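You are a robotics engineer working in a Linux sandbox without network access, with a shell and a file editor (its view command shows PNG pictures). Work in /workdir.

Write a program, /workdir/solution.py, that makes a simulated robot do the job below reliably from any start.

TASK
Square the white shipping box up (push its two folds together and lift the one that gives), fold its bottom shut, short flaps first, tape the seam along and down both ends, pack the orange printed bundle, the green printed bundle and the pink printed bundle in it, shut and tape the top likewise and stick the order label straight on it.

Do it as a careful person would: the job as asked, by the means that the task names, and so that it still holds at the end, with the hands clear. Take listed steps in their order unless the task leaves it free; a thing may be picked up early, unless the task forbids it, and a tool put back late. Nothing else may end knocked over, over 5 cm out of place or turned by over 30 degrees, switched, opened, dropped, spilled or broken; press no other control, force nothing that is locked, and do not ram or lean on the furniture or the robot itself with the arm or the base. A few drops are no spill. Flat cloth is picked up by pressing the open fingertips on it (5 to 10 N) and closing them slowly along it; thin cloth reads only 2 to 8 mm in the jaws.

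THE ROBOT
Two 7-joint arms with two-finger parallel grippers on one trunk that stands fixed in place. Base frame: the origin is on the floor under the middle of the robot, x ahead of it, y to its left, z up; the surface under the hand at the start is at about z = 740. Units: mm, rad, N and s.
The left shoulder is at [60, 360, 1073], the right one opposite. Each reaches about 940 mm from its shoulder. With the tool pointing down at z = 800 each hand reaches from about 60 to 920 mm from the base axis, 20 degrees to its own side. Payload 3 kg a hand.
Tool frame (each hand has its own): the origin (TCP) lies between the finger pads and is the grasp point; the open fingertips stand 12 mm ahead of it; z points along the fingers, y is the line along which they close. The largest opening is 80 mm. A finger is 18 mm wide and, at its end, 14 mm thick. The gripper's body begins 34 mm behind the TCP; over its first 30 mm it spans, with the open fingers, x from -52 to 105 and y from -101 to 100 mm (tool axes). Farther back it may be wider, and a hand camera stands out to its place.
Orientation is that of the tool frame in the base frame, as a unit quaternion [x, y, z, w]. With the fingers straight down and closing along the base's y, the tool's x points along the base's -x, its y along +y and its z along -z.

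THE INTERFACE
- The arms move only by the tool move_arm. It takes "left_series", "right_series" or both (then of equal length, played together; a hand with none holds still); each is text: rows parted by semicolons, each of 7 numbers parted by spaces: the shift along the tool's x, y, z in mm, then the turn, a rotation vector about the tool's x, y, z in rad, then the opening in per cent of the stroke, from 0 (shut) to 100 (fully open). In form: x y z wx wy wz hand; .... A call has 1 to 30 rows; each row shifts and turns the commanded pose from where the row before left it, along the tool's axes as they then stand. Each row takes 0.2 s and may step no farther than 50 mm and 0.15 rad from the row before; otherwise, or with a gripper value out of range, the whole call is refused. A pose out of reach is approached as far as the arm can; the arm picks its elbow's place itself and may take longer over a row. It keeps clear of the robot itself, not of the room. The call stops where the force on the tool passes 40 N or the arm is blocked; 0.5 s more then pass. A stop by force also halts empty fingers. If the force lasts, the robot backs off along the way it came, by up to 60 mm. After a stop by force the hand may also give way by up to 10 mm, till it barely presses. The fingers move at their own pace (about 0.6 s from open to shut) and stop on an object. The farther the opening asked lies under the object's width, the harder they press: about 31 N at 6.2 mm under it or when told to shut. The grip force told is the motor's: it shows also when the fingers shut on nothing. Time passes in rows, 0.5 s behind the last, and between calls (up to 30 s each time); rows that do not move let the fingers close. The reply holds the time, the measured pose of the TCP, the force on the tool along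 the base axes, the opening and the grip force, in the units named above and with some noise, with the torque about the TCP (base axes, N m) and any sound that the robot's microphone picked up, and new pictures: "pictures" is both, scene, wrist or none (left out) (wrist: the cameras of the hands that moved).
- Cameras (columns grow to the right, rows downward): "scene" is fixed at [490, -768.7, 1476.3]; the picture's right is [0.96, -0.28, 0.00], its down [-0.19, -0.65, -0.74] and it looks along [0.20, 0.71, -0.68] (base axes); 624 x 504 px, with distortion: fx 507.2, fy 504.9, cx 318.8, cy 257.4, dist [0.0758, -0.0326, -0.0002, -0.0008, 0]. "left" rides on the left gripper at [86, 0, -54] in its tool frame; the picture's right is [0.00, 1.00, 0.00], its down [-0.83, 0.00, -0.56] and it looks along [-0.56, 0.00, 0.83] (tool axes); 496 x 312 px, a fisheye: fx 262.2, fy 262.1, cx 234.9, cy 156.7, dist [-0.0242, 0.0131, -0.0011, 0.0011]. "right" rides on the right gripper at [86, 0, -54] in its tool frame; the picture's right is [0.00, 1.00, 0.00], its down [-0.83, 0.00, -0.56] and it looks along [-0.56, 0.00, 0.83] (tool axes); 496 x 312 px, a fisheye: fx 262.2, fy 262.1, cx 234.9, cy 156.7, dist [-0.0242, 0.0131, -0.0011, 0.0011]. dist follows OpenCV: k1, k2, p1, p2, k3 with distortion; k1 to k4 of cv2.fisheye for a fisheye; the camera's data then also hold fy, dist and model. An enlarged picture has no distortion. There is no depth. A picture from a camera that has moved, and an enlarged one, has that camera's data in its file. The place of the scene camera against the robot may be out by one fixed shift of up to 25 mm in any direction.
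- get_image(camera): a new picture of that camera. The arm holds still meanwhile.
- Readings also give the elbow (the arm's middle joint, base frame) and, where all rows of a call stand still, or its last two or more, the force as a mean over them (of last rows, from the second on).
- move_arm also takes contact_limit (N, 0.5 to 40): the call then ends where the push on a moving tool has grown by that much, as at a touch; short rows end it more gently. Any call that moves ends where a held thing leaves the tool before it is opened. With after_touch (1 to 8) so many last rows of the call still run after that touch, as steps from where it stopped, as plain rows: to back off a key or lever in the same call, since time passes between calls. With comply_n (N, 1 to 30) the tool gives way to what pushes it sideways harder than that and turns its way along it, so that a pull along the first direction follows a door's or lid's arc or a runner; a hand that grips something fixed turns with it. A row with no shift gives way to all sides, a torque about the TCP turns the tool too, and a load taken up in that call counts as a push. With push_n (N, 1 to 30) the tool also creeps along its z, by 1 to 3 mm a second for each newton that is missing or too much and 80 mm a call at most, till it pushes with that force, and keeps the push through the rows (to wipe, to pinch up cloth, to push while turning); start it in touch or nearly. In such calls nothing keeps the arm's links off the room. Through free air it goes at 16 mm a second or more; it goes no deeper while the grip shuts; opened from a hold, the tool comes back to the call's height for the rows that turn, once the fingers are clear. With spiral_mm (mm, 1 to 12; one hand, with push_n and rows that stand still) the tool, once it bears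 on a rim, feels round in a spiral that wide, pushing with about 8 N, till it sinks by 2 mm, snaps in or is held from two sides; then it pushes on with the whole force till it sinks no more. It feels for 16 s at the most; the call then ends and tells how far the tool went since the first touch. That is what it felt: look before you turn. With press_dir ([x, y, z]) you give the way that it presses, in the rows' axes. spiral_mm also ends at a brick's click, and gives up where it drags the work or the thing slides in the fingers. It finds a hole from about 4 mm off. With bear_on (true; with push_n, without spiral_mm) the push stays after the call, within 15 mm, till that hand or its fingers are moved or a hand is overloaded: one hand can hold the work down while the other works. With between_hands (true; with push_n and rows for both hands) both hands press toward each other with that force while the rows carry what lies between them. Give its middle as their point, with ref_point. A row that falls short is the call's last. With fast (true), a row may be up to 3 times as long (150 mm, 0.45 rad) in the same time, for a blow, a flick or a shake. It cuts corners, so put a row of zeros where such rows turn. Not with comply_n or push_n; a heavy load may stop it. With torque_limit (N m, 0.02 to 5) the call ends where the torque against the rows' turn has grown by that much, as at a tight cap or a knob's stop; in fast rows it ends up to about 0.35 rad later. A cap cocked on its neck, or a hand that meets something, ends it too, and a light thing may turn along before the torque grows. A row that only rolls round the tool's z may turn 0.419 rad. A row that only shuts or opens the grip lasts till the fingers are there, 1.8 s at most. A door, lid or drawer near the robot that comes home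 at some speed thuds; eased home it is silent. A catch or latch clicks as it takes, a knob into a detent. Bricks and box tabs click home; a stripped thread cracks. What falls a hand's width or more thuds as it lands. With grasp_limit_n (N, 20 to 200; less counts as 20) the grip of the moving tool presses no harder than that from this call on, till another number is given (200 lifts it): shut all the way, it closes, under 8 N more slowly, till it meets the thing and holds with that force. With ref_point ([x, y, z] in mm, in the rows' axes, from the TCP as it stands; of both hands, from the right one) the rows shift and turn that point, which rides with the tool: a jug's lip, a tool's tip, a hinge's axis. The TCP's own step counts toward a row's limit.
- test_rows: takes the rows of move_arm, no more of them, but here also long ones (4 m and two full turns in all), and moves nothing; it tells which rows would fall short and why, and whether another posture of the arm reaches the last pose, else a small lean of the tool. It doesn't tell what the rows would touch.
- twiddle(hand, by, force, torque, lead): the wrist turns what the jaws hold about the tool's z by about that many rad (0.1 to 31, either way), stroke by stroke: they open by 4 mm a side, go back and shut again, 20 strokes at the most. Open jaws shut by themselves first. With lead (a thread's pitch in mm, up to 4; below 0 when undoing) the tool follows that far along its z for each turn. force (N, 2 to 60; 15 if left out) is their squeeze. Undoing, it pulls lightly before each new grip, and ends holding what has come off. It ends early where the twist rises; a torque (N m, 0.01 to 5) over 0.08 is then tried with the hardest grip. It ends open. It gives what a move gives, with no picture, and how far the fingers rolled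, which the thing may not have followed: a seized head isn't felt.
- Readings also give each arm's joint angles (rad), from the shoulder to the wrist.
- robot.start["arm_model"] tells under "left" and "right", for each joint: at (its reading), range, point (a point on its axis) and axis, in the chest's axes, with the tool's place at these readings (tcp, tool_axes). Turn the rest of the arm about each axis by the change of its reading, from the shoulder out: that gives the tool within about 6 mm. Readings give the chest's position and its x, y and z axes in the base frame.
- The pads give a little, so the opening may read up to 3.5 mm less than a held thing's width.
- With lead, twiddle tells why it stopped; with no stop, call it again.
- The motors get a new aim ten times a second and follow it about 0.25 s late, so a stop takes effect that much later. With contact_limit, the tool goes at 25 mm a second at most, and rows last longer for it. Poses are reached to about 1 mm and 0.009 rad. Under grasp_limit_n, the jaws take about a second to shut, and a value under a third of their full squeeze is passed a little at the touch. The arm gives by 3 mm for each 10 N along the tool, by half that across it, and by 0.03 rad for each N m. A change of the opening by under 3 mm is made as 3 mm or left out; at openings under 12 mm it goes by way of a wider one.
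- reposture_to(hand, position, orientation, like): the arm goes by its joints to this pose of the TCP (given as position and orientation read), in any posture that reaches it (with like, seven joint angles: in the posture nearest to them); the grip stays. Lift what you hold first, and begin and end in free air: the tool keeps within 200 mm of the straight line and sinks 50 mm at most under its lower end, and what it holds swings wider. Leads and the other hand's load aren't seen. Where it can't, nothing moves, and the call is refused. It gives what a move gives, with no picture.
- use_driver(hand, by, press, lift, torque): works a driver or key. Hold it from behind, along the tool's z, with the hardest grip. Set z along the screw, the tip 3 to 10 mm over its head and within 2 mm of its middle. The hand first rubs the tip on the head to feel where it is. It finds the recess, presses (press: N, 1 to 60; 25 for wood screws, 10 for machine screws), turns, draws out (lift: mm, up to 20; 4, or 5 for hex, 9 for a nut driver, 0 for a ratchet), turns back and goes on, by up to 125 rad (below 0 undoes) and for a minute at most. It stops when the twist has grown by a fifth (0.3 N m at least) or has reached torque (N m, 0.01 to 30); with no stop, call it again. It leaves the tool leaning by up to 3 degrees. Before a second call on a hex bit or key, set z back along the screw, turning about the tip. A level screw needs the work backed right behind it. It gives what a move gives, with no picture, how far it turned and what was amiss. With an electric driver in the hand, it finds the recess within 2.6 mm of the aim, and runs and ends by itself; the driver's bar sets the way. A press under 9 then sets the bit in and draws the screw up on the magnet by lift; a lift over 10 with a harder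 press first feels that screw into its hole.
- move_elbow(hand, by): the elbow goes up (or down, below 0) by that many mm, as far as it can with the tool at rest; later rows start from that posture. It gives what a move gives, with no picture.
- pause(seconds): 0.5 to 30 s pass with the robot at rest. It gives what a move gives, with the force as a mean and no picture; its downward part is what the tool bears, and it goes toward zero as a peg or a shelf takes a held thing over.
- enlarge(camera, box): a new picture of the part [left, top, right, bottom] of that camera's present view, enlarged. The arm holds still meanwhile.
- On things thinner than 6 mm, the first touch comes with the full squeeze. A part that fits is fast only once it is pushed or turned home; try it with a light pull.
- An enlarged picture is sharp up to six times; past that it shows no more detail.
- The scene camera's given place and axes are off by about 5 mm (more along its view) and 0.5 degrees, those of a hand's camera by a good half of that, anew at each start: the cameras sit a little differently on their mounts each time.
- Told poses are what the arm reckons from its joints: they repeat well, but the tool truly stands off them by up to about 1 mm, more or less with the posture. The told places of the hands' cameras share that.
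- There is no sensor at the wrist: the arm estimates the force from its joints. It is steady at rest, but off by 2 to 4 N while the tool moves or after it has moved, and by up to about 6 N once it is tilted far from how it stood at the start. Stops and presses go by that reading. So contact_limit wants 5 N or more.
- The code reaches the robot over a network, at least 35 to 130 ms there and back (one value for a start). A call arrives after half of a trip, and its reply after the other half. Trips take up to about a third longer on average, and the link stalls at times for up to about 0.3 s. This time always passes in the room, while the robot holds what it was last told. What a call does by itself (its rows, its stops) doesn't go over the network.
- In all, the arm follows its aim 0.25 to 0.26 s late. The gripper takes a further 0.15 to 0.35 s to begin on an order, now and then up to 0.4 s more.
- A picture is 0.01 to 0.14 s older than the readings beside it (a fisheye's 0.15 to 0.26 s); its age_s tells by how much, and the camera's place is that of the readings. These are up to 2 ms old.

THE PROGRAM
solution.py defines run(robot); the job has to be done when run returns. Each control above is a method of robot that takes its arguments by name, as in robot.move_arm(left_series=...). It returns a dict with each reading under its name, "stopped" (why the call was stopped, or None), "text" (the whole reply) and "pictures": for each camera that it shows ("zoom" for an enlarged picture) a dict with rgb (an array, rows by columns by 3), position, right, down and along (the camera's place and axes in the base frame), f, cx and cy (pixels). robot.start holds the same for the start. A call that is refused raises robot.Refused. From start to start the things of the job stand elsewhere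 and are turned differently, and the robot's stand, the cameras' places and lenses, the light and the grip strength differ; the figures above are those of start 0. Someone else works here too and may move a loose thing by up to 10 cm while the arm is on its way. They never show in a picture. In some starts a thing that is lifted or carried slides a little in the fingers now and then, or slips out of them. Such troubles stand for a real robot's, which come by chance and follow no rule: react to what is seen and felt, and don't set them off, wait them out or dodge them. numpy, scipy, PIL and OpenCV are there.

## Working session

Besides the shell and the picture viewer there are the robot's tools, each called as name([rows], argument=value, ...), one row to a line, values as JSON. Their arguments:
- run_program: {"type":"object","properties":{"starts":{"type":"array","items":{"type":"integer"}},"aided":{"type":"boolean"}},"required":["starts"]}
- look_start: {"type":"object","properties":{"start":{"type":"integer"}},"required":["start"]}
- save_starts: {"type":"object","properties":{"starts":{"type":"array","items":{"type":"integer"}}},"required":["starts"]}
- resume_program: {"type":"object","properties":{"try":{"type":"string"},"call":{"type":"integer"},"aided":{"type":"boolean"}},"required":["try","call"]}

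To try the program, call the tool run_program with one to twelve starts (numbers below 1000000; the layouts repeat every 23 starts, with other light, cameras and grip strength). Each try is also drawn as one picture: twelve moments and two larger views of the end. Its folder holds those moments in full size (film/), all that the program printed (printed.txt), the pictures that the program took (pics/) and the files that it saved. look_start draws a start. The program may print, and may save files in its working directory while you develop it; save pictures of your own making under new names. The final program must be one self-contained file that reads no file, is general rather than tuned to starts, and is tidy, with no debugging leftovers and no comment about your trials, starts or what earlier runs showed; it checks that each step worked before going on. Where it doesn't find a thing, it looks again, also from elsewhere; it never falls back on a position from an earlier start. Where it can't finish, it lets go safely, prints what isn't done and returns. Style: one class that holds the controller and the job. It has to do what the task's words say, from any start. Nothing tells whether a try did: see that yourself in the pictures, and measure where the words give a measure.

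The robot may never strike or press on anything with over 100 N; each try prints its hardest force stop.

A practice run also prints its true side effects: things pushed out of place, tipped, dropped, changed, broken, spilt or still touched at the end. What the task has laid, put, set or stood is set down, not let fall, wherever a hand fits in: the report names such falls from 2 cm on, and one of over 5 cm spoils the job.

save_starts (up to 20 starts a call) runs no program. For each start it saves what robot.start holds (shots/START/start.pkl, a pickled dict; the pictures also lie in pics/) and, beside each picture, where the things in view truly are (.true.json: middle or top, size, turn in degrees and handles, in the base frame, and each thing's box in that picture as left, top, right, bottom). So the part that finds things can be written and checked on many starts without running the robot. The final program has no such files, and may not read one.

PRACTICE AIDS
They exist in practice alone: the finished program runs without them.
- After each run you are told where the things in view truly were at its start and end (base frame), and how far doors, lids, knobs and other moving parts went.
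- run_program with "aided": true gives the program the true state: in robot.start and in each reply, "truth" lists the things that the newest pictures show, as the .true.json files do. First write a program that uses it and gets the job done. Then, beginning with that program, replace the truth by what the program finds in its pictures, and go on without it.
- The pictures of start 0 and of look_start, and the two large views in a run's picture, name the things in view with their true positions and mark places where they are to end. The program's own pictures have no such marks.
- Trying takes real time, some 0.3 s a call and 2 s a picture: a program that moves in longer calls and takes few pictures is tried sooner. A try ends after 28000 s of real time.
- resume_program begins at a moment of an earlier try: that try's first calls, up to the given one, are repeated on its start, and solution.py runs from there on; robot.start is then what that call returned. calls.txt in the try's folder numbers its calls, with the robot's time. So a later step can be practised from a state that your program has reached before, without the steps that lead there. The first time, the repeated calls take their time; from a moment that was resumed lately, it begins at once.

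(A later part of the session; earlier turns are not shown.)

run_program(starts=[220,221,222,223,224,225,226,227,228,229], aided=false)

```text
start 220: the program ran to its end; ended at 1092 s after 409 calls; force stops 0; side effects: none; picture: runs/129_start220/film.png
truly, at the start (base frame, mm): white shipping box middle [703.0, 20.0, 742.0], turned -90.0 degrees; orange printed bundle middle [728.0, 215.0, 754.0], turned 1.0 degrees; white shipping box inside top [663.0, 20.0, 823.0], turned -90.0 degrees; green printed bundle middle [734.0, 290.0, 754.0], turned -1.0 degrees; pink printed bundle middle [751.0, 448.0, 754.0], turned 126.0 degrees; order label middle [773.0, -515.0, 815.0], turned -90.0 degrees; white shipping box back bottom flap middle [617.0, -140.0, 751.0], turned to 0.0 degrees (shut 90.0, open 0.0); white shipping box back wall middle [703.0, -140.0, 751.0], turned to 178.0 degrees (shut 90.0, open 0.0); white shipping box back top flap middle [789.0, -140.0, 751.0], turned to 0.0 degrees (shut 90.0, open 0.0); white shipping box front bottom flap middle [617.0, 20.0, 742.0], turned to 0.0 degrees (shut 90.0, open 0.0); white shipping box left bottom flap middle [621.0, 75.0, 748.0], turned to 0.0 degrees (shut 90.0, open 0.0); white shipping box left wall middle [703.0, 75.0, 748.0], turned to 2.0 degrees (shut 90.0, open 0.0); white shipping box front top flap middle [789.0, 20.0, 742.0], turned to 0.0 degrees (shut 90.0, open 0.0); red tape gun middle [742.0, -376.0, 769.0], turned 2.0 degrees; white shipping box left top flap middle [785.0, 75.0, 748.0], turned to 0.0 degrees (shut 90.0, open 0.0)
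truly, at the end (base frame, mm): white shipping box middle [628.0, -147.0, 787.0], turned 166.0 degrees; order label middle [642.0, -106.0, 835.0], turned -104.0 degrees; white shipping box front top flap middle [638.0, -108.0, 833.0], turned to 90.2 degrees (shut 90.0, open 0.0); white shipping box right top flap middle [555.0, -45.0, 829.0], turned to 89.9 degrees (shut 90.0, open 0.0); white shipping box back top flap middle [659.0, -28.0, 833.0], turned to 90.2 degrees (shut 90.0, open 0.0); white shipping box left top flap middle [742.0, -91.0, 829.0], turned to 89.9 degrees (shut 90.0, open 0.0); red tape gun middle [722.0, -346.0, 769.0], turned 3.0 degrees; white shipping box right wall middle [516.0, -35.0, 787.0], turned to 90.3 degrees (shut 90.0, open 0.0)
truly, parts that move: white shipping box back bottom flap turns from 90 (shut) to 0 (open) degrees: 0 at the start, 0 to 90.5 on the way, 90 at the end; white shipping box back wall turns from 90 (shut) to 0 (open) degrees: 178 at the start, 45 to 178 on the way, 89.7 at the end; white shipping box back top flap turns from 90 (shut) to 0 (open) degrees: 0 at the start, -145.6 to 90.3 on the way, 90.2 at the end; white shipping box front bottom flap turns from 90 (shut) to 0 (open) degrees: 0 at the start, -0.2 to 90.5 on the way, 90 at the end; white shipping box left bottom flap turns from 90 (shut) to 0 (open) degrees: 0 at the start, 0 to 153.4 on the way, 89.7 at the end; white shipping box left wall turns from 90 (shut) to 0 (open) degrees: 2 at the start, 2 to 135 on the way, 90.3 at the end; white shipping box front top flap turns from 90 (shut) to 0 (open) degrees: 0 at the start, -148.1 to 90.3 on the way, 90.2 at the end; white shipping box left top flap turns from 90 (shut) to 0 (open) degrees: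 0 at the start, 0 to 124.9 on the way, 89.9 at the end
The box is packed, taped and labelled.

start 221: the program ran to its end; ended at 1139 s after 442 calls; force stops 1, the hardest at 40 N; side effects: none; picture: runs/129_start221/film.png
truly, at the start (base frame, mm): white shipping box middle [753.0, 20.0, 742.0], turned -90.0 degrees; orange printed bundle middle [719.0, 241.0, 754.0], turned -31.0 degrees; white shipping box inside top [713.0, 20.0, 823.0], turned -90.0 degrees; green printed bundle middle [827.0, 454.0, 754.0], turned 2.0 degrees; pink printed bundle middle [790.0, 365.0, 754.0], turned 0.0 degrees; order label middle [823.0, -515.0, 815.0], turned -90.0 degrees; white shipping box back bottom flap middle [667.0, -140.0, 751.0], turned to 0.0 degrees (shut 90.0, open 0.0); white shipping box right bottom flap middle [671.0, -195.0, 745.0], turned to -0.0 degrees (shut 90.0, open 0.0); white shipping box back wall middle [753.0, -140.0, 751.0], turned to 178.0 degrees (shut 90.0, open 0.0); white shipping box back top flap middle [839.0, -140.0, 751.0], turned to 0.0 degrees (shut 90.0, open 0.0); white shipping box front bottom flap middle [667.0, 20.0, 742.0], turned to 0.0 degrees (shut 90.0, open 0.0); white shipping box left bottom flap middle [671.0, 75.0, 748.0], turned to 0.0 degrees (shut 90.0, open 0.0); white shipping box left wall middle [753.0, 75.0, 748.0], turned to 2.0 degrees (shut 90.0, open 0.0); white shipping box front top flap middle [839.0, 20.0, 742.0], turned to 0.0 degrees (shut 90.0, open 0.0); red tape gun middle [792.0, -376.0, 769.0], turned 2.0 degrees; white shipping box left top flap middle [835.0, 75.0, 748.0], turned to 0.0 degrees (shut 90.0, open 0.0)
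truly, at the end (base frame, mm): white shipping box middle [667.0, -141.0, 787.0], turned 164.0 degrees; order label middle [682.0, -99.0, 835.0], turned -106.0 degrees; white shipping box front top flap middle [678.0, -101.0, 833.0], turned to 90.2 degrees (shut 90.0, open 0.0); white shipping box right top flap middle [598.0, -37.0, 829.0], turned to 89.9 degrees (shut 90.0, open 0.0); white shipping box right wall middle [559.0, -25.0, 787.0], turned to 91.1 degrees (shut 90.0, open 0.0); white shipping box back top flap middle [703.0, -23.0, 833.0], turned to 90.1 degrees (shut 90.0, open 0.0)
truly, parts that move: white shipping box back bottom flap turns from 90 (shut) to 0 (open) degrees: 0 at the start, -0.2 to 90.5 on the way, 90 at the end; white shipping box right bottom flap turns from 90 (shut) to 0 (open) degrees: -0 at the start, -0 to 151.4 on the way, 89.7 at the end; white shipping box back wall turns from 90 (shut) to 0 (open) degrees: 178 at the start, 45 to 178 on the way, 88.9 at the end; white shipping box back top flap turns from 90 (shut) to 0 (open) degrees: 0 at the start, -143.7 to 90.3 on the way, 90.1 at the end; white shipping box front bottom flap turns from 90 (shut) to 0 (open) degrees: 0 at the start, 0 to 90.4 on the way, 90 at the end; white shipping box left bottom flap turns from 90 (shut) to 0 (open) degrees: 0 at the start, 0 to 155.4 on the way, 89.7 at the end; white shipping box left wall turns from 90 (shut) to 0 (open) degrees: 2 at the start, 2 to 135 on the way, 91.1 at the end; white shipping box front top flap turns from 90 (shut) to 0 (open) degrees: 0 at the start, -148 to 90.3 on the way, 90.2 at the end
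The box is packed, taped and labelled.

start 222: the program ran to its end; ended at 1069 s after 407 calls; force stops 0; side effects: none; picture: runs/129_start222/film.png
truly, at the start (base frame, mm): white shipping box middle [703.0, 20.0, 742.0], turned -90.0 degrees; orange printed bundle middle [728.0, 215.0, 754.0], turned 1.0 degrees; white shipping box inside top [663.0, 20.0, 823.0], turned -90.0 degrees; green printed bundle middle [734.0, 290.0, 754.0], turned -1.0 degrees; pink printed bundle middle [794.0, 407.0, 754.0], turned -10.0 degrees; order label middle [773.0, -515.0, 815.0], turned -90.0 degrees; white shipping box back wall middle [703.0, -140.0, 751.0], turned to 178.0 degrees (shut 90.0, open 0.0); white shipping box back bottom flap middle [617.0, -140.0, 751.0], turned to 0.0 degrees (shut 90.0, open 0.0); white shipping box right bottom flap middle [621.0, -195.0, 745.0], turned to -0.0 degrees (shut 90.0, open 0.0); white shipping box back top flap middle [789.0, -140.0, 751.0], turned to 0.0 degrees (shut 90.0, open 0.0); white shipping box front bottom flap middle [617.0, 20.0, 742.0], turned to 0.0 degrees (shut 90.0, open 0.0); red tape gun middle [742.0, -376.0, 769.0], turned 2.0 degrees; white shipping box front top flap middle [789.0, 20.0, 742.0], turned to 0.0 degrees (shut 90.0, open 0.0); white shipping box left wall middle [703.0, 75.0, 748.0], turned to 2.0 degrees (shut 90.0, open 0.0); white shipping box left bottom flap middle [621.0, 75.0, 748.0], turned to 0.0 degrees (shut 90.0, open 0.0); white shipping box left top flap middle [785.0, 75.0, 748.0], turned to 0.0 degrees (shut 90.0, open 0.0)
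truly, at the end (base frame, mm): white shipping box middle [632.0, -157.0, 787.0], turned 166.0 degrees; order label middle [642.0, -115.0, 835.0], turned -104.0 degrees; white shipping box front top flap middle [642.0, -117.0, 833.0], turned to 90.2 degrees (shut 90.0, open 0.0); white shipping box right top flap middle [557.0, -53.0, 829.0], turned to 89.9 degrees (shut 90.0, open 0.0); white shipping box back top flap middle [658.0, -37.0, 833.0], turned to 90.2 degrees (shut 90.0, open 0.0); white shipping box left top flap middle [743.0, -101.0, 829.0], turned to 89.9 degrees (shut 90.0, open 0.0); red tape gun middle [718.0, -344.0, 769.0], turned 4.0 degrees; white shipping box right wall middle [517.0, -44.0, 787.0], turned to 88.7 degrees (shut 90.0, open 0.0)
truly, parts that move: white shipping box back wall turns from 90 (shut) to 0 (open) degrees: 178 at the start, 45 to 178 on the way, 91.3 at the end; white shipping box back bottom flap turns from 90 (shut) to 0 (open) degrees: 0 at the start, -0.3 to 90.4 on the way, 90 at the end; white shipping box right bottom flap turns from 90 (shut) to 0 (open) degrees: -0 at the start, -0 to 151.7 on the way, 89.7 at the end; white shipping box back top flap turns from 90 (shut) to 0 (open) degrees: 0 at the start, -146.5 to 90.3 on the way, 90.2 at the end; white shipping box front bottom flap turns from 90 (shut) to 0 (open) degrees: 0 at the start, -0.2 to 90.4 on the way, 90 at the end; white shipping box front top flap turns from 90 (shut) to 0 (open) degrees: 0 at the start, -147.2 to 90.3 on the way, 90.2 at the end; white shipping box left wall turns from 90 (shut) to 0 (open) degrees: 2 at the start, 2 to 135 on the way, 88.7 at the end; white shipping box left bottom flap turns from 90 (shut) to 0 (open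) degrees: 0 at the start, 0 to 152.8 on the way, 89.7 at the end
The box is packed, taped and labelled.

start 223: the program ran to its end; ended at 1073 s after 411 calls; force stops 0; side effects: none; picture: runs/129_start223/film.png
truly, at the start (base frame, mm): white shipping box middle [693.0, -30.0, 742.0], turned -90.0 degrees; orange printed bundle middle [783.0, 159.0, 754.0], turned 5.0 degrees; white shipping box inside top [653.0, -30.0, 823.0], turned -90.0 degrees; green printed bundle middle [763.0, 240.0, 754.0], turned 176.0 degrees; pink printed bundle middle [922.0, 374.0, 754.0], turned -167.0 degrees; order label middle [768.0, -615.0, 815.0], turned -70.0 degrees; white shipping box back bottom flap middle [607.0, -190.0, 751.0], turned to 0.0 degrees (shut 90.0, open 0.0); white shipping box back wall middle [694.0, -190.0, 751.0], turned to 178.0 degrees (shut 90.0, open 0.0); white shipping box back top flap middle [780.0, -189.0, 751.0], turned to 0.0 degrees (shut 90.0, open 0.0); white shipping box front bottom flap middle [606.0, -30.0, 742.0], turned to 0.0 degrees (shut 90.0, open 0.0); white shipping box left bottom flap middle [610.0, 25.0, 748.0], turned to 0.0 degrees (shut 90.0, open 0.0); white shipping box front top flap middle [779.0, -29.0, 742.0], turned to 0.0 degrees (shut 90.0, open 0.0); white shipping box left wall middle [692.0, 25.0, 748.0], turned to 2.0 degrees (shut 90.0, open 0.0); white shipping box left top flap middle [775.0, 26.0, 748.0], turned to 0.0 degrees (shut 90.0, open 0.0); red tape gun middle [896.0, -435.0, 769.0], turned -5.0 degrees; box leaflet middle [1055.0, -112.0, 873.0], turned -84.0 degrees
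truly, at the end (base frame, mm): white shipping box middle [657.0, -154.0, 787.0], turned 163.0 degrees; order label middle [670.0, -113.0, 835.0], turned -107.0 degrees; white shipping box front top flap middle [669.0, -116.0, 833.0], turned to 90.2 degrees (shut 90.0, open 0.0); white shipping box right top flap middle [588.0, -47.0, 829.0], turned to 89.9 degrees (shut 90.0, open 0.0); white shipping box back top flap middle [691.0, -36.0, 833.0], turned to 90.2 degrees (shut 90.0, open 0.0); white shipping box right wall middle [549.0, -35.0, 787.0], turned to 88.8 degrees (shut 90.0, open 0.0); white shipping box left top flap middle [772.0, -105.0, 829.0], turned to 89.9 degrees (shut 90.0, open 0.0)
truly, parts that move: white shipping box back bottom flap turns from 90 (shut) to 0 (open) degrees: 0 at the start, -0.1 to 90.4 on the way, 90 at the end; white shipping box back wall turns from 90 (shut) to 0 (open) degrees: 178 at the start, 45 to 178 on the way, 91.2 at the end; white shipping box back top flap turns from 90 (shut) to 0 (open) degrees: 0 at the start, -145.5 to 90.3 on the way, 90.2 at the end; white shipping box front bottom flap turns from 90 (shut) to 0 (open) degrees: 0 at the start, 0 to 90.4 on the way, 90 at the end; white shipping box left bottom flap turns from 90 (shut) to 0 (open) degrees: 0 at the start, 0 to 151.2 on the way, 89.7 at the end; white shipping box front top flap turns from 90 (shut) to 0 (open) degrees: 0 at the start, -148.3 to 90.3 on the way, 90.2 at the end; white shipping box left wall turns from 90 (shut) to 0 (open) degrees: 2 at the start, 2 to 135 on the way, 88.8 at the end; white shipping box left top flap turns from 90 (shut) to 0 (open) degrees: 0 at the start, 0 to 124.4 on the way, 89.9 at the end
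The box is packed, taped and labelled.

start 224: the program ran to its end; ended at 1085 s after 420 calls; force stops 0; side effects: none; picture: runs/129_start224/film.png
truly, at the start (base frame, mm): white shipping box middle [679.0, -3.0, 742.0], turned -85.0 degrees; orange printed bundle middle [758.0, 202.0, 754.0], turned -1.0 degrees; white shipping box inside top [640.0, -6.0, 823.0], turned -85.0 degrees; green printed bundle middle [782.0, 281.0, 754.0], turned -2.0 degrees; pink printed bundle middle [839.0, 389.0, 754.0], turned -16.0 degrees; order label middle [785.0, -551.0, 815.0], turned -85.0 degrees; white shipping box back bottom flap middle [606.0, -169.0, 751.0], turned to 0.0 degrees (shut 90.0, open 0.0); white shipping box front bottom flap middle [593.0, -10.0, 742.0], turned to 0.0 degrees (shut 90.0, open 0.0); white shipping box back wall middle [692.0, -162.0, 751.0], turned to 178.0 degrees (shut 90.0, open 0.0); white shipping box left bottom flap middle [593.0, 46.0, 748.0], turned to 0.0 degrees (shut 90.0, open 0.0); white shipping box left wall middle [675.0, 52.0, 748.0], turned to 2.0 degrees (shut 90.0, open 0.0); white shipping box back top flap middle [778.0, -155.0, 751.0], turned to 0.0 degrees (shut 90.0, open 0.0); white shipping box left top flap middle [757.0, 59.0, 748.0], turned to 0.0 degrees (shut 90.0, open 0.0); white shipping box front top flap middle [765.0, 4.0, 742.0], turned to 0.0 degrees (shut 90.0, open 0.0)
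truly, at the end (base frame, mm): white shipping box middle [665.0, -155.0, 787.0], turned 163.0 degrees; order label middle [676.0, -113.0, 835.0], turned -106.0 degrees; white shipping box front top flap middle [677.0, -116.0, 833.0], turned to 90.2 degrees (shut 90.0, open 0.0); white shipping box right top flap middle [596.0, -47.0, 829.0], turned to 89.9 degrees (shut 90.0, open 0.0); white shipping box right wall middle [556.0, -36.0, 787.0], turned to 88.7 degrees (shut 90.0, open 0.0); white shipping box back top flap middle [698.0, -36.0, 833.0], turned to 90.2 degrees (shut 90.0, open 0.0); white shipping box left top flap middle [779.0, -105.0, 829.0], turned to 89.9 degrees (shut 90.0, open 0.0)
truly, parts that move: white shipping box back bottom flap turns from 90 (shut) to 0 (open) degrees: 0 at the start, -0.3 to 90.4 on the way, 90 at the end; white shipping box front bottom flap turns from 90 (shut) to 0 (open) degrees: 0 at the start, 0 to 90.5 on the way, 90 at the end; white shipping box back wall turns from 90 (shut) to 0 (open) degrees: 178 at the start, 45 to 178 on the way, 91.3 at the end; white shipping box left bottom flap turns from 90 (shut) to 0 (open) degrees: 0 at the start, 0 to 154.2 on the way, 89.7 at the end; white shipping box left wall turns from 90 (shut) to 0 (open) degrees: 2 at the start, 2 to 135 on the way, 88.7 at the end; white shipping box back top flap turns from 90 (shut) to 0 (open) degrees: 0 at the start, -145.4 to 90.3 on the way, 90.2 at the end; white shipping box left top flap turns from 90 (shut) to 0 (open) degrees: 0 at the start, 0 to 126.4 on the way, 89.9 at the end; white shipping box front top flap turns from 90 (shut) to 0 (open) degrees: 0 at the start, -145.9 to 90.3 on the way, 90.2 at the end
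The box is packed, taped and labelled.

start 225: the program ran to its end; ended at 1044 s after 400 calls; force stops 0; side effects: none; picture: runs/129_start225/film.png
truly, at the start (base frame, mm): white shipping box middle [712.0, 105.0, 742.0], turned -87.0 degrees; orange printed bundle middle [764.0, 314.0, 754.0], turned -2.0 degrees; white shipping box inside top [673.0, 103.0, 823.0], turned -87.0 degrees; green printed bundle middle [761.0, 396.0, 754.0], turned -1.0 degrees; pink printed bundle middle [815.0, 539.0, 754.0], turned 26.0 degrees; order label middle [883.0, -445.0, 815.0], turned -112.0 degrees; white shipping box back bottom flap middle [635.0, -60.0, 751.0], turned to 0.0 degrees (shut 90.0, open 0.0); white shipping box back wall middle [721.0, -55.0, 751.0], turned to 178.0 degrees (shut 90.0, open 0.0); red tape gun middle [772.0, -263.0, 769.0], turned 11.0 degrees; white shipping box back top flap middle [808.0, -50.0, 751.0], turned to 0.0 degrees (shut 90.0, open 0.0); white shipping box left bottom flap middle [627.0, 155.0, 748.0], turned to 0.0 degrees (shut 90.0, open 0.0); white shipping box left wall middle [709.0, 160.0, 748.0], turned to 2.0 degrees (shut 90.0, open 0.0); white shipping box front bottom flap middle [626.0, 100.0, 742.0], turned to 0.0 degrees (shut 90.0, open 0.0); white shipping box left top flap middle [791.0, 165.0, 748.0], turned to 0.0 degrees (shut 90.0, open 0.0); white shipping box front top flap middle [798.0, 110.0, 742.0], turned to 0.0 degrees (shut 90.0, open 0.0); label feeder middle [907.0, -455.0, 777.0], turned -112.0 degrees
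truly, at the end (base frame, mm): white shipping box middle [655.0, -65.0, 787.0], turned 165.0 degrees; order label middle [674.0, -24.0, 835.0], turned -104.0 degrees; white shipping box right top flap middle [583.0, 40.0, 829.0], turned to 89.9 degrees (shut 90.0, open 0.0); white shipping box back top flap middle [685.0, 55.0, 833.0], turned to 90.2 degrees (shut 90.0, open 0.0); white shipping box right wall middle [543.0, 50.0, 787.0], turned to 89.3 degrees (shut 90.0, open 0.0); white shipping box front top flap middle [666.0, -25.0, 833.0], turned to 90.2 degrees (shut 90.0, open 0.0); white shipping box back wall middle [696.0, 94.0, 787.0], turned to 90.7 degrees (shut 90.0, open 0.0)
truly, parts that move: white shipping box back bottom flap turns from 90 (shut) to 0 (open) degrees: 0 at the start, -0.2 to 90.5 on the way, 90 at the end; white shipping box back wall turns from 90 (shut) to 0 (open) degrees: 178 at the start, 45 to 178 on the way, 90.7 at the end; white shipping box back top flap turns from 90 (shut) to 0 (open) degrees: 0 at the start, -144.1 to 90.3 on the way, 90.2 at the end; white shipping box left bottom flap turns from 90 (shut) to 0 (open) degrees: 0 at the start, 0 to 151.8 on the way, 89.7 at the end; white shipping box left wall turns from 90 (shut) to 0 (open) degrees: 2 at the start, 2 to 135 on the way, 89.3 at the end; white shipping box front bottom flap turns from 90 (shut) to 0 (open) degrees: 0 at the start, -0.3 to 90.4 on the way, 90 at the end; white shipping box left top flap turns from 90 (shut) to 0 (open) degrees: 0 at the start, 0 to 122.3 on the way, 89.9 at the end; white shipping box front top flap turns from 90 (shut) to 0 (open) degrees: 0 at the start, -149.9 to 90.3 on the way, 90.2 at the end
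The box is packed, taped and labelled.

start 226: the program ran to its end; ended at 554 s after 202 calls; force stops 0; side effects: none; picture: runs/129_start226/film.png
truly, at the start (base frame, mm): white shipping box middle [682.0, -6.0, 742.0], turned -83.0 degrees; orange printed bundle middle [747.0, 210.0, 754.0], turned 3.0 degrees; white shipping box inside top [642.0, -11.0, 823.0], turned -83.0 degrees; green printed bundle middle [927.0, 296.0, 754.0], turned -178.0 degrees; pink printed bundle middle [785.0, 449.0, 754.0], turned -8.0 degrees; order label middle [737.0, -538.0, 815.0], turned -81.0 degrees; white shipping box back bottom flap middle [615.0, -175.0, 751.0], turned to 0.0 degrees (shut 90.0, open 0.0); white shipping box right bottom flap middle [625.0, -229.0, 745.0], turned to -0.0 degrees (shut 90.0, open 0.0); white shipping box left bottom flap middle [593.0, 39.0, 748.0], turned to 0.0 degrees (shut 90.0, open 0.0); white shipping box left wall middle [675.0, 49.0, 748.0], turned to 2.0 degrees (shut 90.0, open 0.0); white shipping box back wall middle [700.0, -165.0, 751.0], turned to 178.0 degrees (shut 90.0, open 0.0); white shipping box front bottom flap middle [596.0, -16.0, 742.0], turned to 0.0 degrees (shut 90.0, open 0.0); white shipping box right wall middle [707.0, -220.0, 745.0], turned to 2.0 degrees (shut 90.0, open 0.0); white shipping box left top flap middle [757.0, 59.0, 748.0], turned to 0.0 degrees (shut 90.0, open 0.0)
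truly, at the end (base frame, mm): white shipping box middle [666.0, -147.0, 866.0], turned -16.0 degrees; orange printed bundle middle [747.0, 210.0, 754.0], turned 3.0 degrees; green printed bundle middle [927.0, 296.0, 754.0], turned -178.0 degrees; pink printed bundle middle [785.0, 449.0, 754.0], turned -8.0 degrees; order label middle [737.0, -538.0, 815.0], turned -81.0 degrees; white shipping box front bottom flap middle [675.0, -115.0, 936.0], turned to 53.4 degrees (shut 90.0, open 0.0); white shipping box left bottom flap middle [597.0, -43.0, 906.0], turned to 93.1 degrees (shut 90.0, open 0.0); white shipping box left wall middle [559.0, -31.0, 866.0], turned to 89.0 degrees (shut 90.0, open 0.0); white shipping box back bottom flap middle [705.0, -22.0, 936.0], turned to 53.4 degrees (shut 90.0, open 0.0); white shipping box right bottom flap middle [783.0, -94.0, 907.0], turned to 92.1 degrees (shut 90.0, open 0.0); white shipping box front top flap middle [667.0, -146.0, 780.0], turned to 1.1 degrees (shut 90.0, open 0.0); white shipping box back wall middle [714.0, 10.0, 866.0], turned to 91.0 degrees (shut 90.0, open 0.0); white shipping box left top flap middle [559.0, -31.0, 784.0], turned to 0.0 degrees (shut 90.0, open 0.0); white shipping box right wall middle [822.0, -106.0, 866.0], turned to 89.0 degrees (shut 90.0, open 0.0); red tape gun middle [777.0, -397.0, 786.0], turned 0.0 degrees
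truly, parts that move: white shipping box back bottom flap turns from 90 (shut) to 0 (open) degrees: 0 at the start, 0 to 90.4 on the way, 53.4 at the end; white shipping box right bottom flap turns from 90 (shut) to 0 (open) degrees: -0 at the start, -0 to 151.5 on the way, 92.1 at the end; white shipping box left bottom flap turns from 90 (shut) to 0 (open) degrees: 0 at the start, 0 to 153.6 on the way, 93.1 at the end; white shipping box left wall turns from 90 (shut) to 0 (open) degrees: 2 at the start, 2 to 135 on the way, 89 at the end; white shipping box back wall turns from 90 (shut) to 0 (open) degrees: 178 at the start, 45 to 178 on the way, 91 at the end; white shipping box front bottom flap turns from 90 (shut) to 0 (open) degrees: 0 at the start, -0.2 to 90.5 on the way, 53.4 at the end; white shipping box right wall turns from 90 (shut) to 0 (open) degrees: 2 at the start, 2 to 135 on the way, 89 at the end; white shipping box left top flap turns from 90 (shut) to 0 (open) degrees: 0 at the start, 0 to 0 on the way, 0 at the end
Could not shut and tape the bottom: not found: gun.
Not done: shut and tape the bottom, turn it over, spread the top flaps, pack the orange bundle, pack the green bundle, pack the pink bundle, fold the short top flaps, shut and tape the top, stick the label on, take the hands away.

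start 227: the program ran to its end; ended at 1077 s after 404 calls; force stops 0; side effects: none; picture: runs/129_start227/film.png
truly, at the start (base frame, mm): white shipping box middle [650.0, 159.0, 742.0], turned -66.0 degrees; orange printed bundle middle [795.0, 350.0, 754.0], turned -2.0 degrees; white shipping box inside top [614.0, 143.0, 823.0], turned -66.0 degrees; green printed bundle middle [734.0, 437.0, 754.0], turned 10.0 degrees; pink printed bundle middle [742.0, 565.0, 754.0], turned 14.0 degrees; order label middle [896.0, -387.0, 815.0], turned -117.0 degrees; white shipping box back bottom flap middle [638.0, -22.0, 751.0], turned to 0.0 degrees (shut 90.0, open 0.0); white shipping box back wall middle [716.0, 14.0, 751.0], turned to 178.0 degrees (shut 90.0, open 0.0); red tape gun middle [733.0, -215.0, 769.0], turned -3.0 degrees; white shipping box front bottom flap middle [572.0, 123.0, 742.0], turned to 0.0 degrees (shut 90.0, open 0.0); white shipping box left bottom flap middle [552.0, 175.0, 748.0], turned to 0.0 degrees (shut 90.0, open 0.0); white shipping box back top flap middle [795.0, 49.0, 751.0], turned to 0.0 degrees (shut 90.0, open 0.0); white shipping box left wall middle [627.0, 209.0, 748.0], turned to 2.0 degrees (shut 90.0, open 0.0); white shipping box front top flap middle [729.0, 195.0, 742.0], turned to 0.0 degrees (shut 90.0, open 0.0); white shipping box left top flap middle [702.0, 243.0, 748.0], turned to 0.0 degrees (shut 90.0, open 0.0)
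truly, at the end (base frame, mm): white shipping box middle [638.0, -36.0, 787.0], turned 167.0 degrees; order label middle [643.0, 11.0, 835.0], turned -103.0 degrees; white shipping box right top flap middle [562.0, 66.0, 829.0], turned to 89.9 degrees (shut 90.0, open 0.0); white shipping box back top flap middle [664.0, 84.0, 833.0], turned to 90.2 degrees (shut 90.0, open 0.0); white shipping box right wall middle [522.0, 75.0, 787.0], turned to 89.1 degrees (shut 90.0, open 0.0); white shipping box back wall middle [673.0, 124.0, 787.0], turned to 90.9 degrees (shut 90.0, open 0.0); white shipping box front top flap middle [647.0, 3.0, 833.0], turned to 90.2 degrees (shut 90.0, open 0.0); red tape gun middle [730.0, -215.0, 769.0], turned -3.0 degrees
truly, parts that move: white shipping box back bottom flap turns from 90 (shut) to 0 (open) degrees: 0 at the start, -0.4 to 90.4 on the way, 90 at the end; white shipping box back wall turns from 90 (shut) to 0 (open) degrees: 178 at the start, 45 to 178 on the way, 90.9 at the end; white shipping box front bottom flap turns from 90 (shut) to 0 (open) degrees: 0 at the start, -0.1 to 90.4 on the way, 90 at the end; white shipping box left bottom flap turns from 90 (shut) to 0 (open) degrees: 0 at the start, 0 to 152.5 on the way, 89.7 at the end; white shipping box back top flap turns from 90 (shut) to 0 (open) degrees: 0 at the start, -147.1 to 90.3 on the way, 90.2 at the end; white shipping box left wall turns from 90 (shut) to 0 (open) degrees: 2 at the start, 2 to 135 on the way, 89.1 at the end; white shipping box front top flap turns from 90 (shut) to 0 (open) degrees: 0 at the start, -149 to 90.3 on the way, 90.2 at the end; white shipping box left top flap turns from 90 (shut) to 0 (open) degrees: 0 at the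 start, 0 to 122.5 on the way, 89.9 at the end
The box is packed, taped and labelled.

start 228: the program ran to its end; ended at 1055 s after 405 calls; force stops 0; side effects: none; picture: runs/129_start228/film.png
truly, at the start (base frame, mm): white shipping box middle [703.0, 137.0, 742.0], turned -87.0 degrees; orange printed bundle middle [804.0, 373.0, 754.0], turned -171.0 degrees; white shipping box inside top [663.0, 135.0, 823.0], turned -87.0 degrees; green printed bundle middle [850.0, 547.0, 754.0], turned -170.0 degrees; pink printed bundle middle [789.0, 459.0, 754.0], turned 4.0 degrees; order label middle [880.0, -433.0, 815.0], turned -87.0 degrees; white shipping box back bottom flap middle [624.0, -27.0, 751.0], turned to 0.0 degrees (shut 90.0, open 0.0); white shipping box right bottom flap middle [630.0, -81.0, 745.0], turned to -0.0 degrees (shut 90.0, open 0.0); white shipping box back wall middle [710.0, -23.0, 751.0], turned to 178.0 degrees (shut 90.0, open 0.0); white shipping box right wall middle [712.0, -78.0, 745.0], turned to 2.0 degrees (shut 90.0, open 0.0); white shipping box front bottom flap middle [616.0, 133.0, 742.0], turned to 0.0 degrees (shut 90.0, open 0.0); white shipping box left bottom flap middle [618.0, 188.0, 748.0], turned to 0.0 degrees (shut 90.0, open 0.0); white shipping box back top flap middle [796.0, -19.0, 751.0], turned to 0.0 degrees (shut 90.0, open 0.0); white shipping box right top flap middle [795.0, -74.0, 745.0], turned to -0.0 degrees (shut 90.0, open 0.0); white shipping box left wall middle [700.0, 192.0, 748.0], turned to 2.0 degrees (shut 90.0, open 0.0); white shipping box front top flap middle [789.0, 141.0, 742.0], turned to 0.0 degrees (shut 90.0, open 0.0)
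truly, at the end (base frame, mm): white shipping box middle [656.0, -74.0, 787.0], turned 162.0 degrees; order label middle [672.0, -31.0, 835.0], turned -108.0 degrees; white shipping box right top flap middle [590.0, 34.0, 829.0], turned to 89.9 degrees (shut 90.0, open 0.0); white shipping box front top flap middle [669.0, -35.0, 833.0], turned to 90.2 degrees (shut 90.0, open 0.0); white shipping box right wall middle [552.0, 47.0, 787.0], turned to 90.1 degrees (shut 90.0, open 0.0); white shipping box back top flap middle [695.0, 43.0, 833.0], turned to 90.2 degrees (shut 90.0, open 0.0); white shipping box back wall middle [708.0, 81.0, 787.0], turned to 89.9 degrees (shut 90.0, open 0.0)
truly, parts that move: white shipping box back bottom flap turns from 90 (shut) to 0 (open) degrees: 0 at the start, -0.1 to 90.5 on the way, 90 at the end; white shipping box right bottom flap turns from 90 (shut) to 0 (open) degrees: -0 at the start, -0 to 152.1 on the way, 89.7 at the end; white shipping box back wall turns from 90 (shut) to 0 (open) degrees: 178 at the start, 45 to 178 on the way, 89.9 at the end; white shipping box right wall turns from 90 (shut) to 0 (open) degrees: 2 at the start, 2 to 135 on the way, 90.1 at the end; white shipping box front bottom flap turns from 90 (shut) to 0 (open) degrees: 0 at the start, 0 to 90.5 on the way, 90 at the end; white shipping box left bottom flap turns from 90 (shut) to 0 (open) degrees: 0 at the start, 0 to 155 on the way, 89.7 at the end; white shipping box back top flap turns from 90 (shut) to 0 (open) degrees: 0 at the start, -145.8 to 90.3 on the way, 90.2 at the end; white shipping box right top flap turns from 90 (shut) to 0 (open) degrees: -0 at the start, -0 to 124 on the way, 89.9 at the end
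The box is packed, taped and labelled.

start 229: the program ran to its end; ended at 1052 s after 402 calls; force stops 0; side effects: none; picture: runs/129_start229/film.png
truly, at the start (base frame, mm): white shipping box middle [753.0, 74.0, 742.0], turned -91.0 degrees; orange printed bundle middle [723.0, 264.0, 754.0], turned -8.0 degrees; white shipping box inside top [714.0, 75.0, 823.0], turned -91.0 degrees; green printed bundle middle [734.0, 340.0, 754.0], turned -1.0 degrees; pink printed bundle middle [716.0, 411.0, 754.0], turned 4.0 degrees; order label middle [820.0, -483.0, 815.0], turned -113.0 degrees; white shipping box back bottom flap middle [663.0, -83.0, 751.0], turned to 0.0 degrees (shut 90.0, open 0.0); white shipping box back wall middle [750.0, -86.0, 751.0], turned to 178.0 degrees (shut 90.0, open 0.0); white shipping box front bottom flap middle [667.0, 76.0, 742.0], turned to 0.0 degrees (shut 90.0, open 0.0); red tape gun middle [712.0, -311.0, 769.0], turned 9.0 degrees; white shipping box back top flap middle [836.0, -88.0, 751.0], turned to 0.0 degrees (shut 90.0, open 0.0); white shipping box left bottom flap middle [672.0, 131.0, 748.0], turned to 0.0 degrees (shut 90.0, open 0.0); white shipping box left wall middle [755.0, 129.0, 748.0], turned to 2.0 degrees (shut 90.0, open 0.0); white shipping box front top flap middle [840.0, 72.0, 742.0], turned to 0.0 degrees (shut 90.0, open 0.0); white shipping box left top flap middle [837.0, 127.0, 748.0], turned to 0.0 degrees (shut 90.0, open 0.0)
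truly, at the end (base frame, mm): white shipping box middle [632.0, -120.0, 787.0], turned 166.0 degrees; order label middle [638.0, -72.0, 835.0], turned -104.0 degrees; white shipping box front top flap middle [642.0, -80.0, 833.0], turned to 90.2 degrees (shut 90.0, open 0.0); white shipping box right top flap middle [558.0, -16.0, 829.0], turned to 89.9 degrees (shut 90.0, open 0.0); red tape gun middle [710.0, -309.0, 769.0], turned 10.0 degrees; white shipping box left top flap middle [744.0, -65.0, 829.0], turned to 89.9 degrees (shut 90.0, open 0.0); white shipping box back top flap middle [661.0, 0.0, 833.0], turned to 90.2 degrees (shut 90.0, open 0.0)
truly, parts that move: white shipping box back bottom flap turns from 90 (shut) to 0 (open) degrees: 0 at the start, -0.1 to 90.4 on the way, 90 at the end; white shipping box back wall turns from 90 (shut) to 0 (open) degrees: 178 at the start, 45 to 178 on the way, 90.9 at the end; white shipping box front bottom flap turns from 90 (shut) to 0 (open) degrees: 0 at the start, -0.3 to 90.5 on the way, 90 at the end; white shipping box back top flap turns from 90 (shut) to 0 (open) degrees: 0 at the start, -145.3 to 90.3 on the way, 90.2 at the end; white shipping box left bottom flap turns from 90 (shut) to 0 (open) degrees: 0 at the start, 0 to 154 on the way, 89.7 at the end; white shipping box left wall turns from 90 (shut) to 0 (open) degrees: 2 at the start, 2 to 135 on the way, 89.1 at the end; white shipping box front top flap turns from 90 (shut) to 0 (open) degrees: 0 at the start, -150.3 to 90.3 on the way, 90.2 at the end; white shipping box left top flap turns from 90 (shut) to 0 (open) degrees: 0 at the start, 0 to 124.1 on the way, 89.9 at the end
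The box is packed, taped and labelled.
```

```bash
cd /workdir; ls; ls runs/129_start226; tail -40 runs/129_start226/printed.txt; wc -l solution.py
```

```text
dev
pics
runs
shots
solution.py
src
src_bak_0450
start0
calls.txt
film
film.png
pics
printed.txt
solution.py
Could not shut and tape the bottom: not found: gun.
Not done: shut and tape the bottom, turn it over, spread the top flaps, pack the orange bundle, pack the green bundle, pack the pink bundle, fold the short top flaps, shut and tape the top, stick the label on, take the hands away.
1685 solution.py
```

View /workdir/runs/129_start226/film.png

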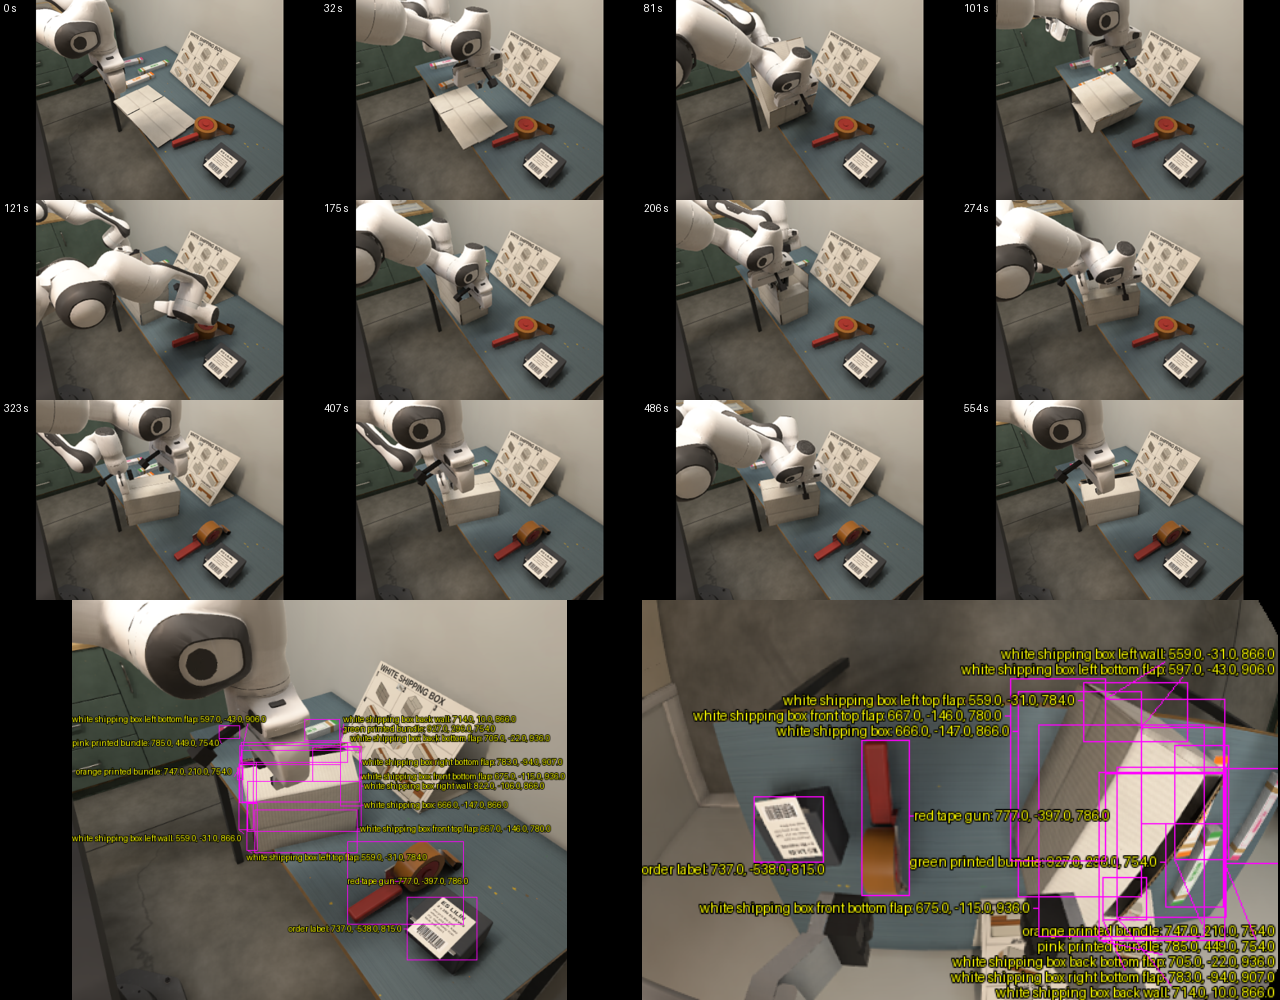

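```bash
cd /workdir; sed -n 110,175p runs/129_start226/calls.txt | cut -c1-170; ls runs/129_start226/pics | grep png | tail -50 | tr '\n' ' '
```

```text
110 304.1 s move_arm
111 305.8 s move_arm
112 308.7 s reposture_to
113 309.5 s move_arm
114 312.2 s move_arm
115 312.2 s get_image
116 314.5 s move_arm
117 316.2 s reposture_to
118 317.4 s move_arm
119 317.4 s get_image
120 322.8 s move_arm
121 322.9 s get_image
122 329.2 s move_arm
123 329.3 s get_image
124 333.6 s move_arm
125 335.5 s reposture_to
126 337.1 s move_arm
127 338.6 s move_arm
128 340.2 s reposture_to
129 341.0 s reposture_to
130 345.7 s move_arm
131 345.8 s get_image
132 345.9 s get_image
133 348.9 s move_arm
134 349.9 s move_arm
135 355.7 s move_arm
136 386.2 s pause
137 387.2 s move_arm
138 391.1 s move_arm
139 395.1 s move_arm
140 400.9 s move_arm
141 402.2 s move_arm
142 403.8 s move_arm
143 403.9 s get_image
144 404.7 s move_arm
145 407.1 s reposture_to
146 407.9 s move_arm
147 409.8 s move_arm
148 409.9 s get_image
149 411.9 s move_arm
150 413.6 s reposture_to
151 414.8 s move_arm
152 414.9 s get_image
153 420.3 s move_arm
154 420.4 s get_image
155 426.0 s move_arm
156 426.1 s get_image
157 430.5 s move_arm
158 432.4 s reposture_to
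159 435.1 s move_arm
160 436.7 s move_arm
161 439.1 s reposture_to
162 439.8 s reposture_to
163 444.9 s move_arm
164 445.0 s get_image
165 445.1 s get_image
166 449.0 s move_arm
167 450.0 s move_arm
168 455.8 s move_arm
169 486.3 s pause
170 487.3 s move_arm
171 491.2 s move_arm
172 495.2 s move_arm
173 501.0 s move_arm
174 502.4 s move_arm
175 503.9 s move_arm
000_left.png 000_right.png 000_scene.png 001_left.png 002_right.png 006_left.png 007_right.png 009_left.png 010_right.png 013_left.png 014_right.png 023_left.png 024_right.png 042_left.png 043_right.png 066_left.png 067_right.png 076_left.png 077_right.png 082_left.png 083_right.png 086_left.png 087_right.png 101_left.png 102_right.png 115_right.png 120_right.png 123_right.png 138_right.png 142_right.png 145_right.png 147_right.png 156_left.png 157_right.png 169_right.png 175_right.png 179_right.png 181_right.png 183_right.png 192_left.png 193_right.png 206_right.png 211_right.png 216_right.png 218_right.png 220_right.png 229_left.png 230_right.png 
```

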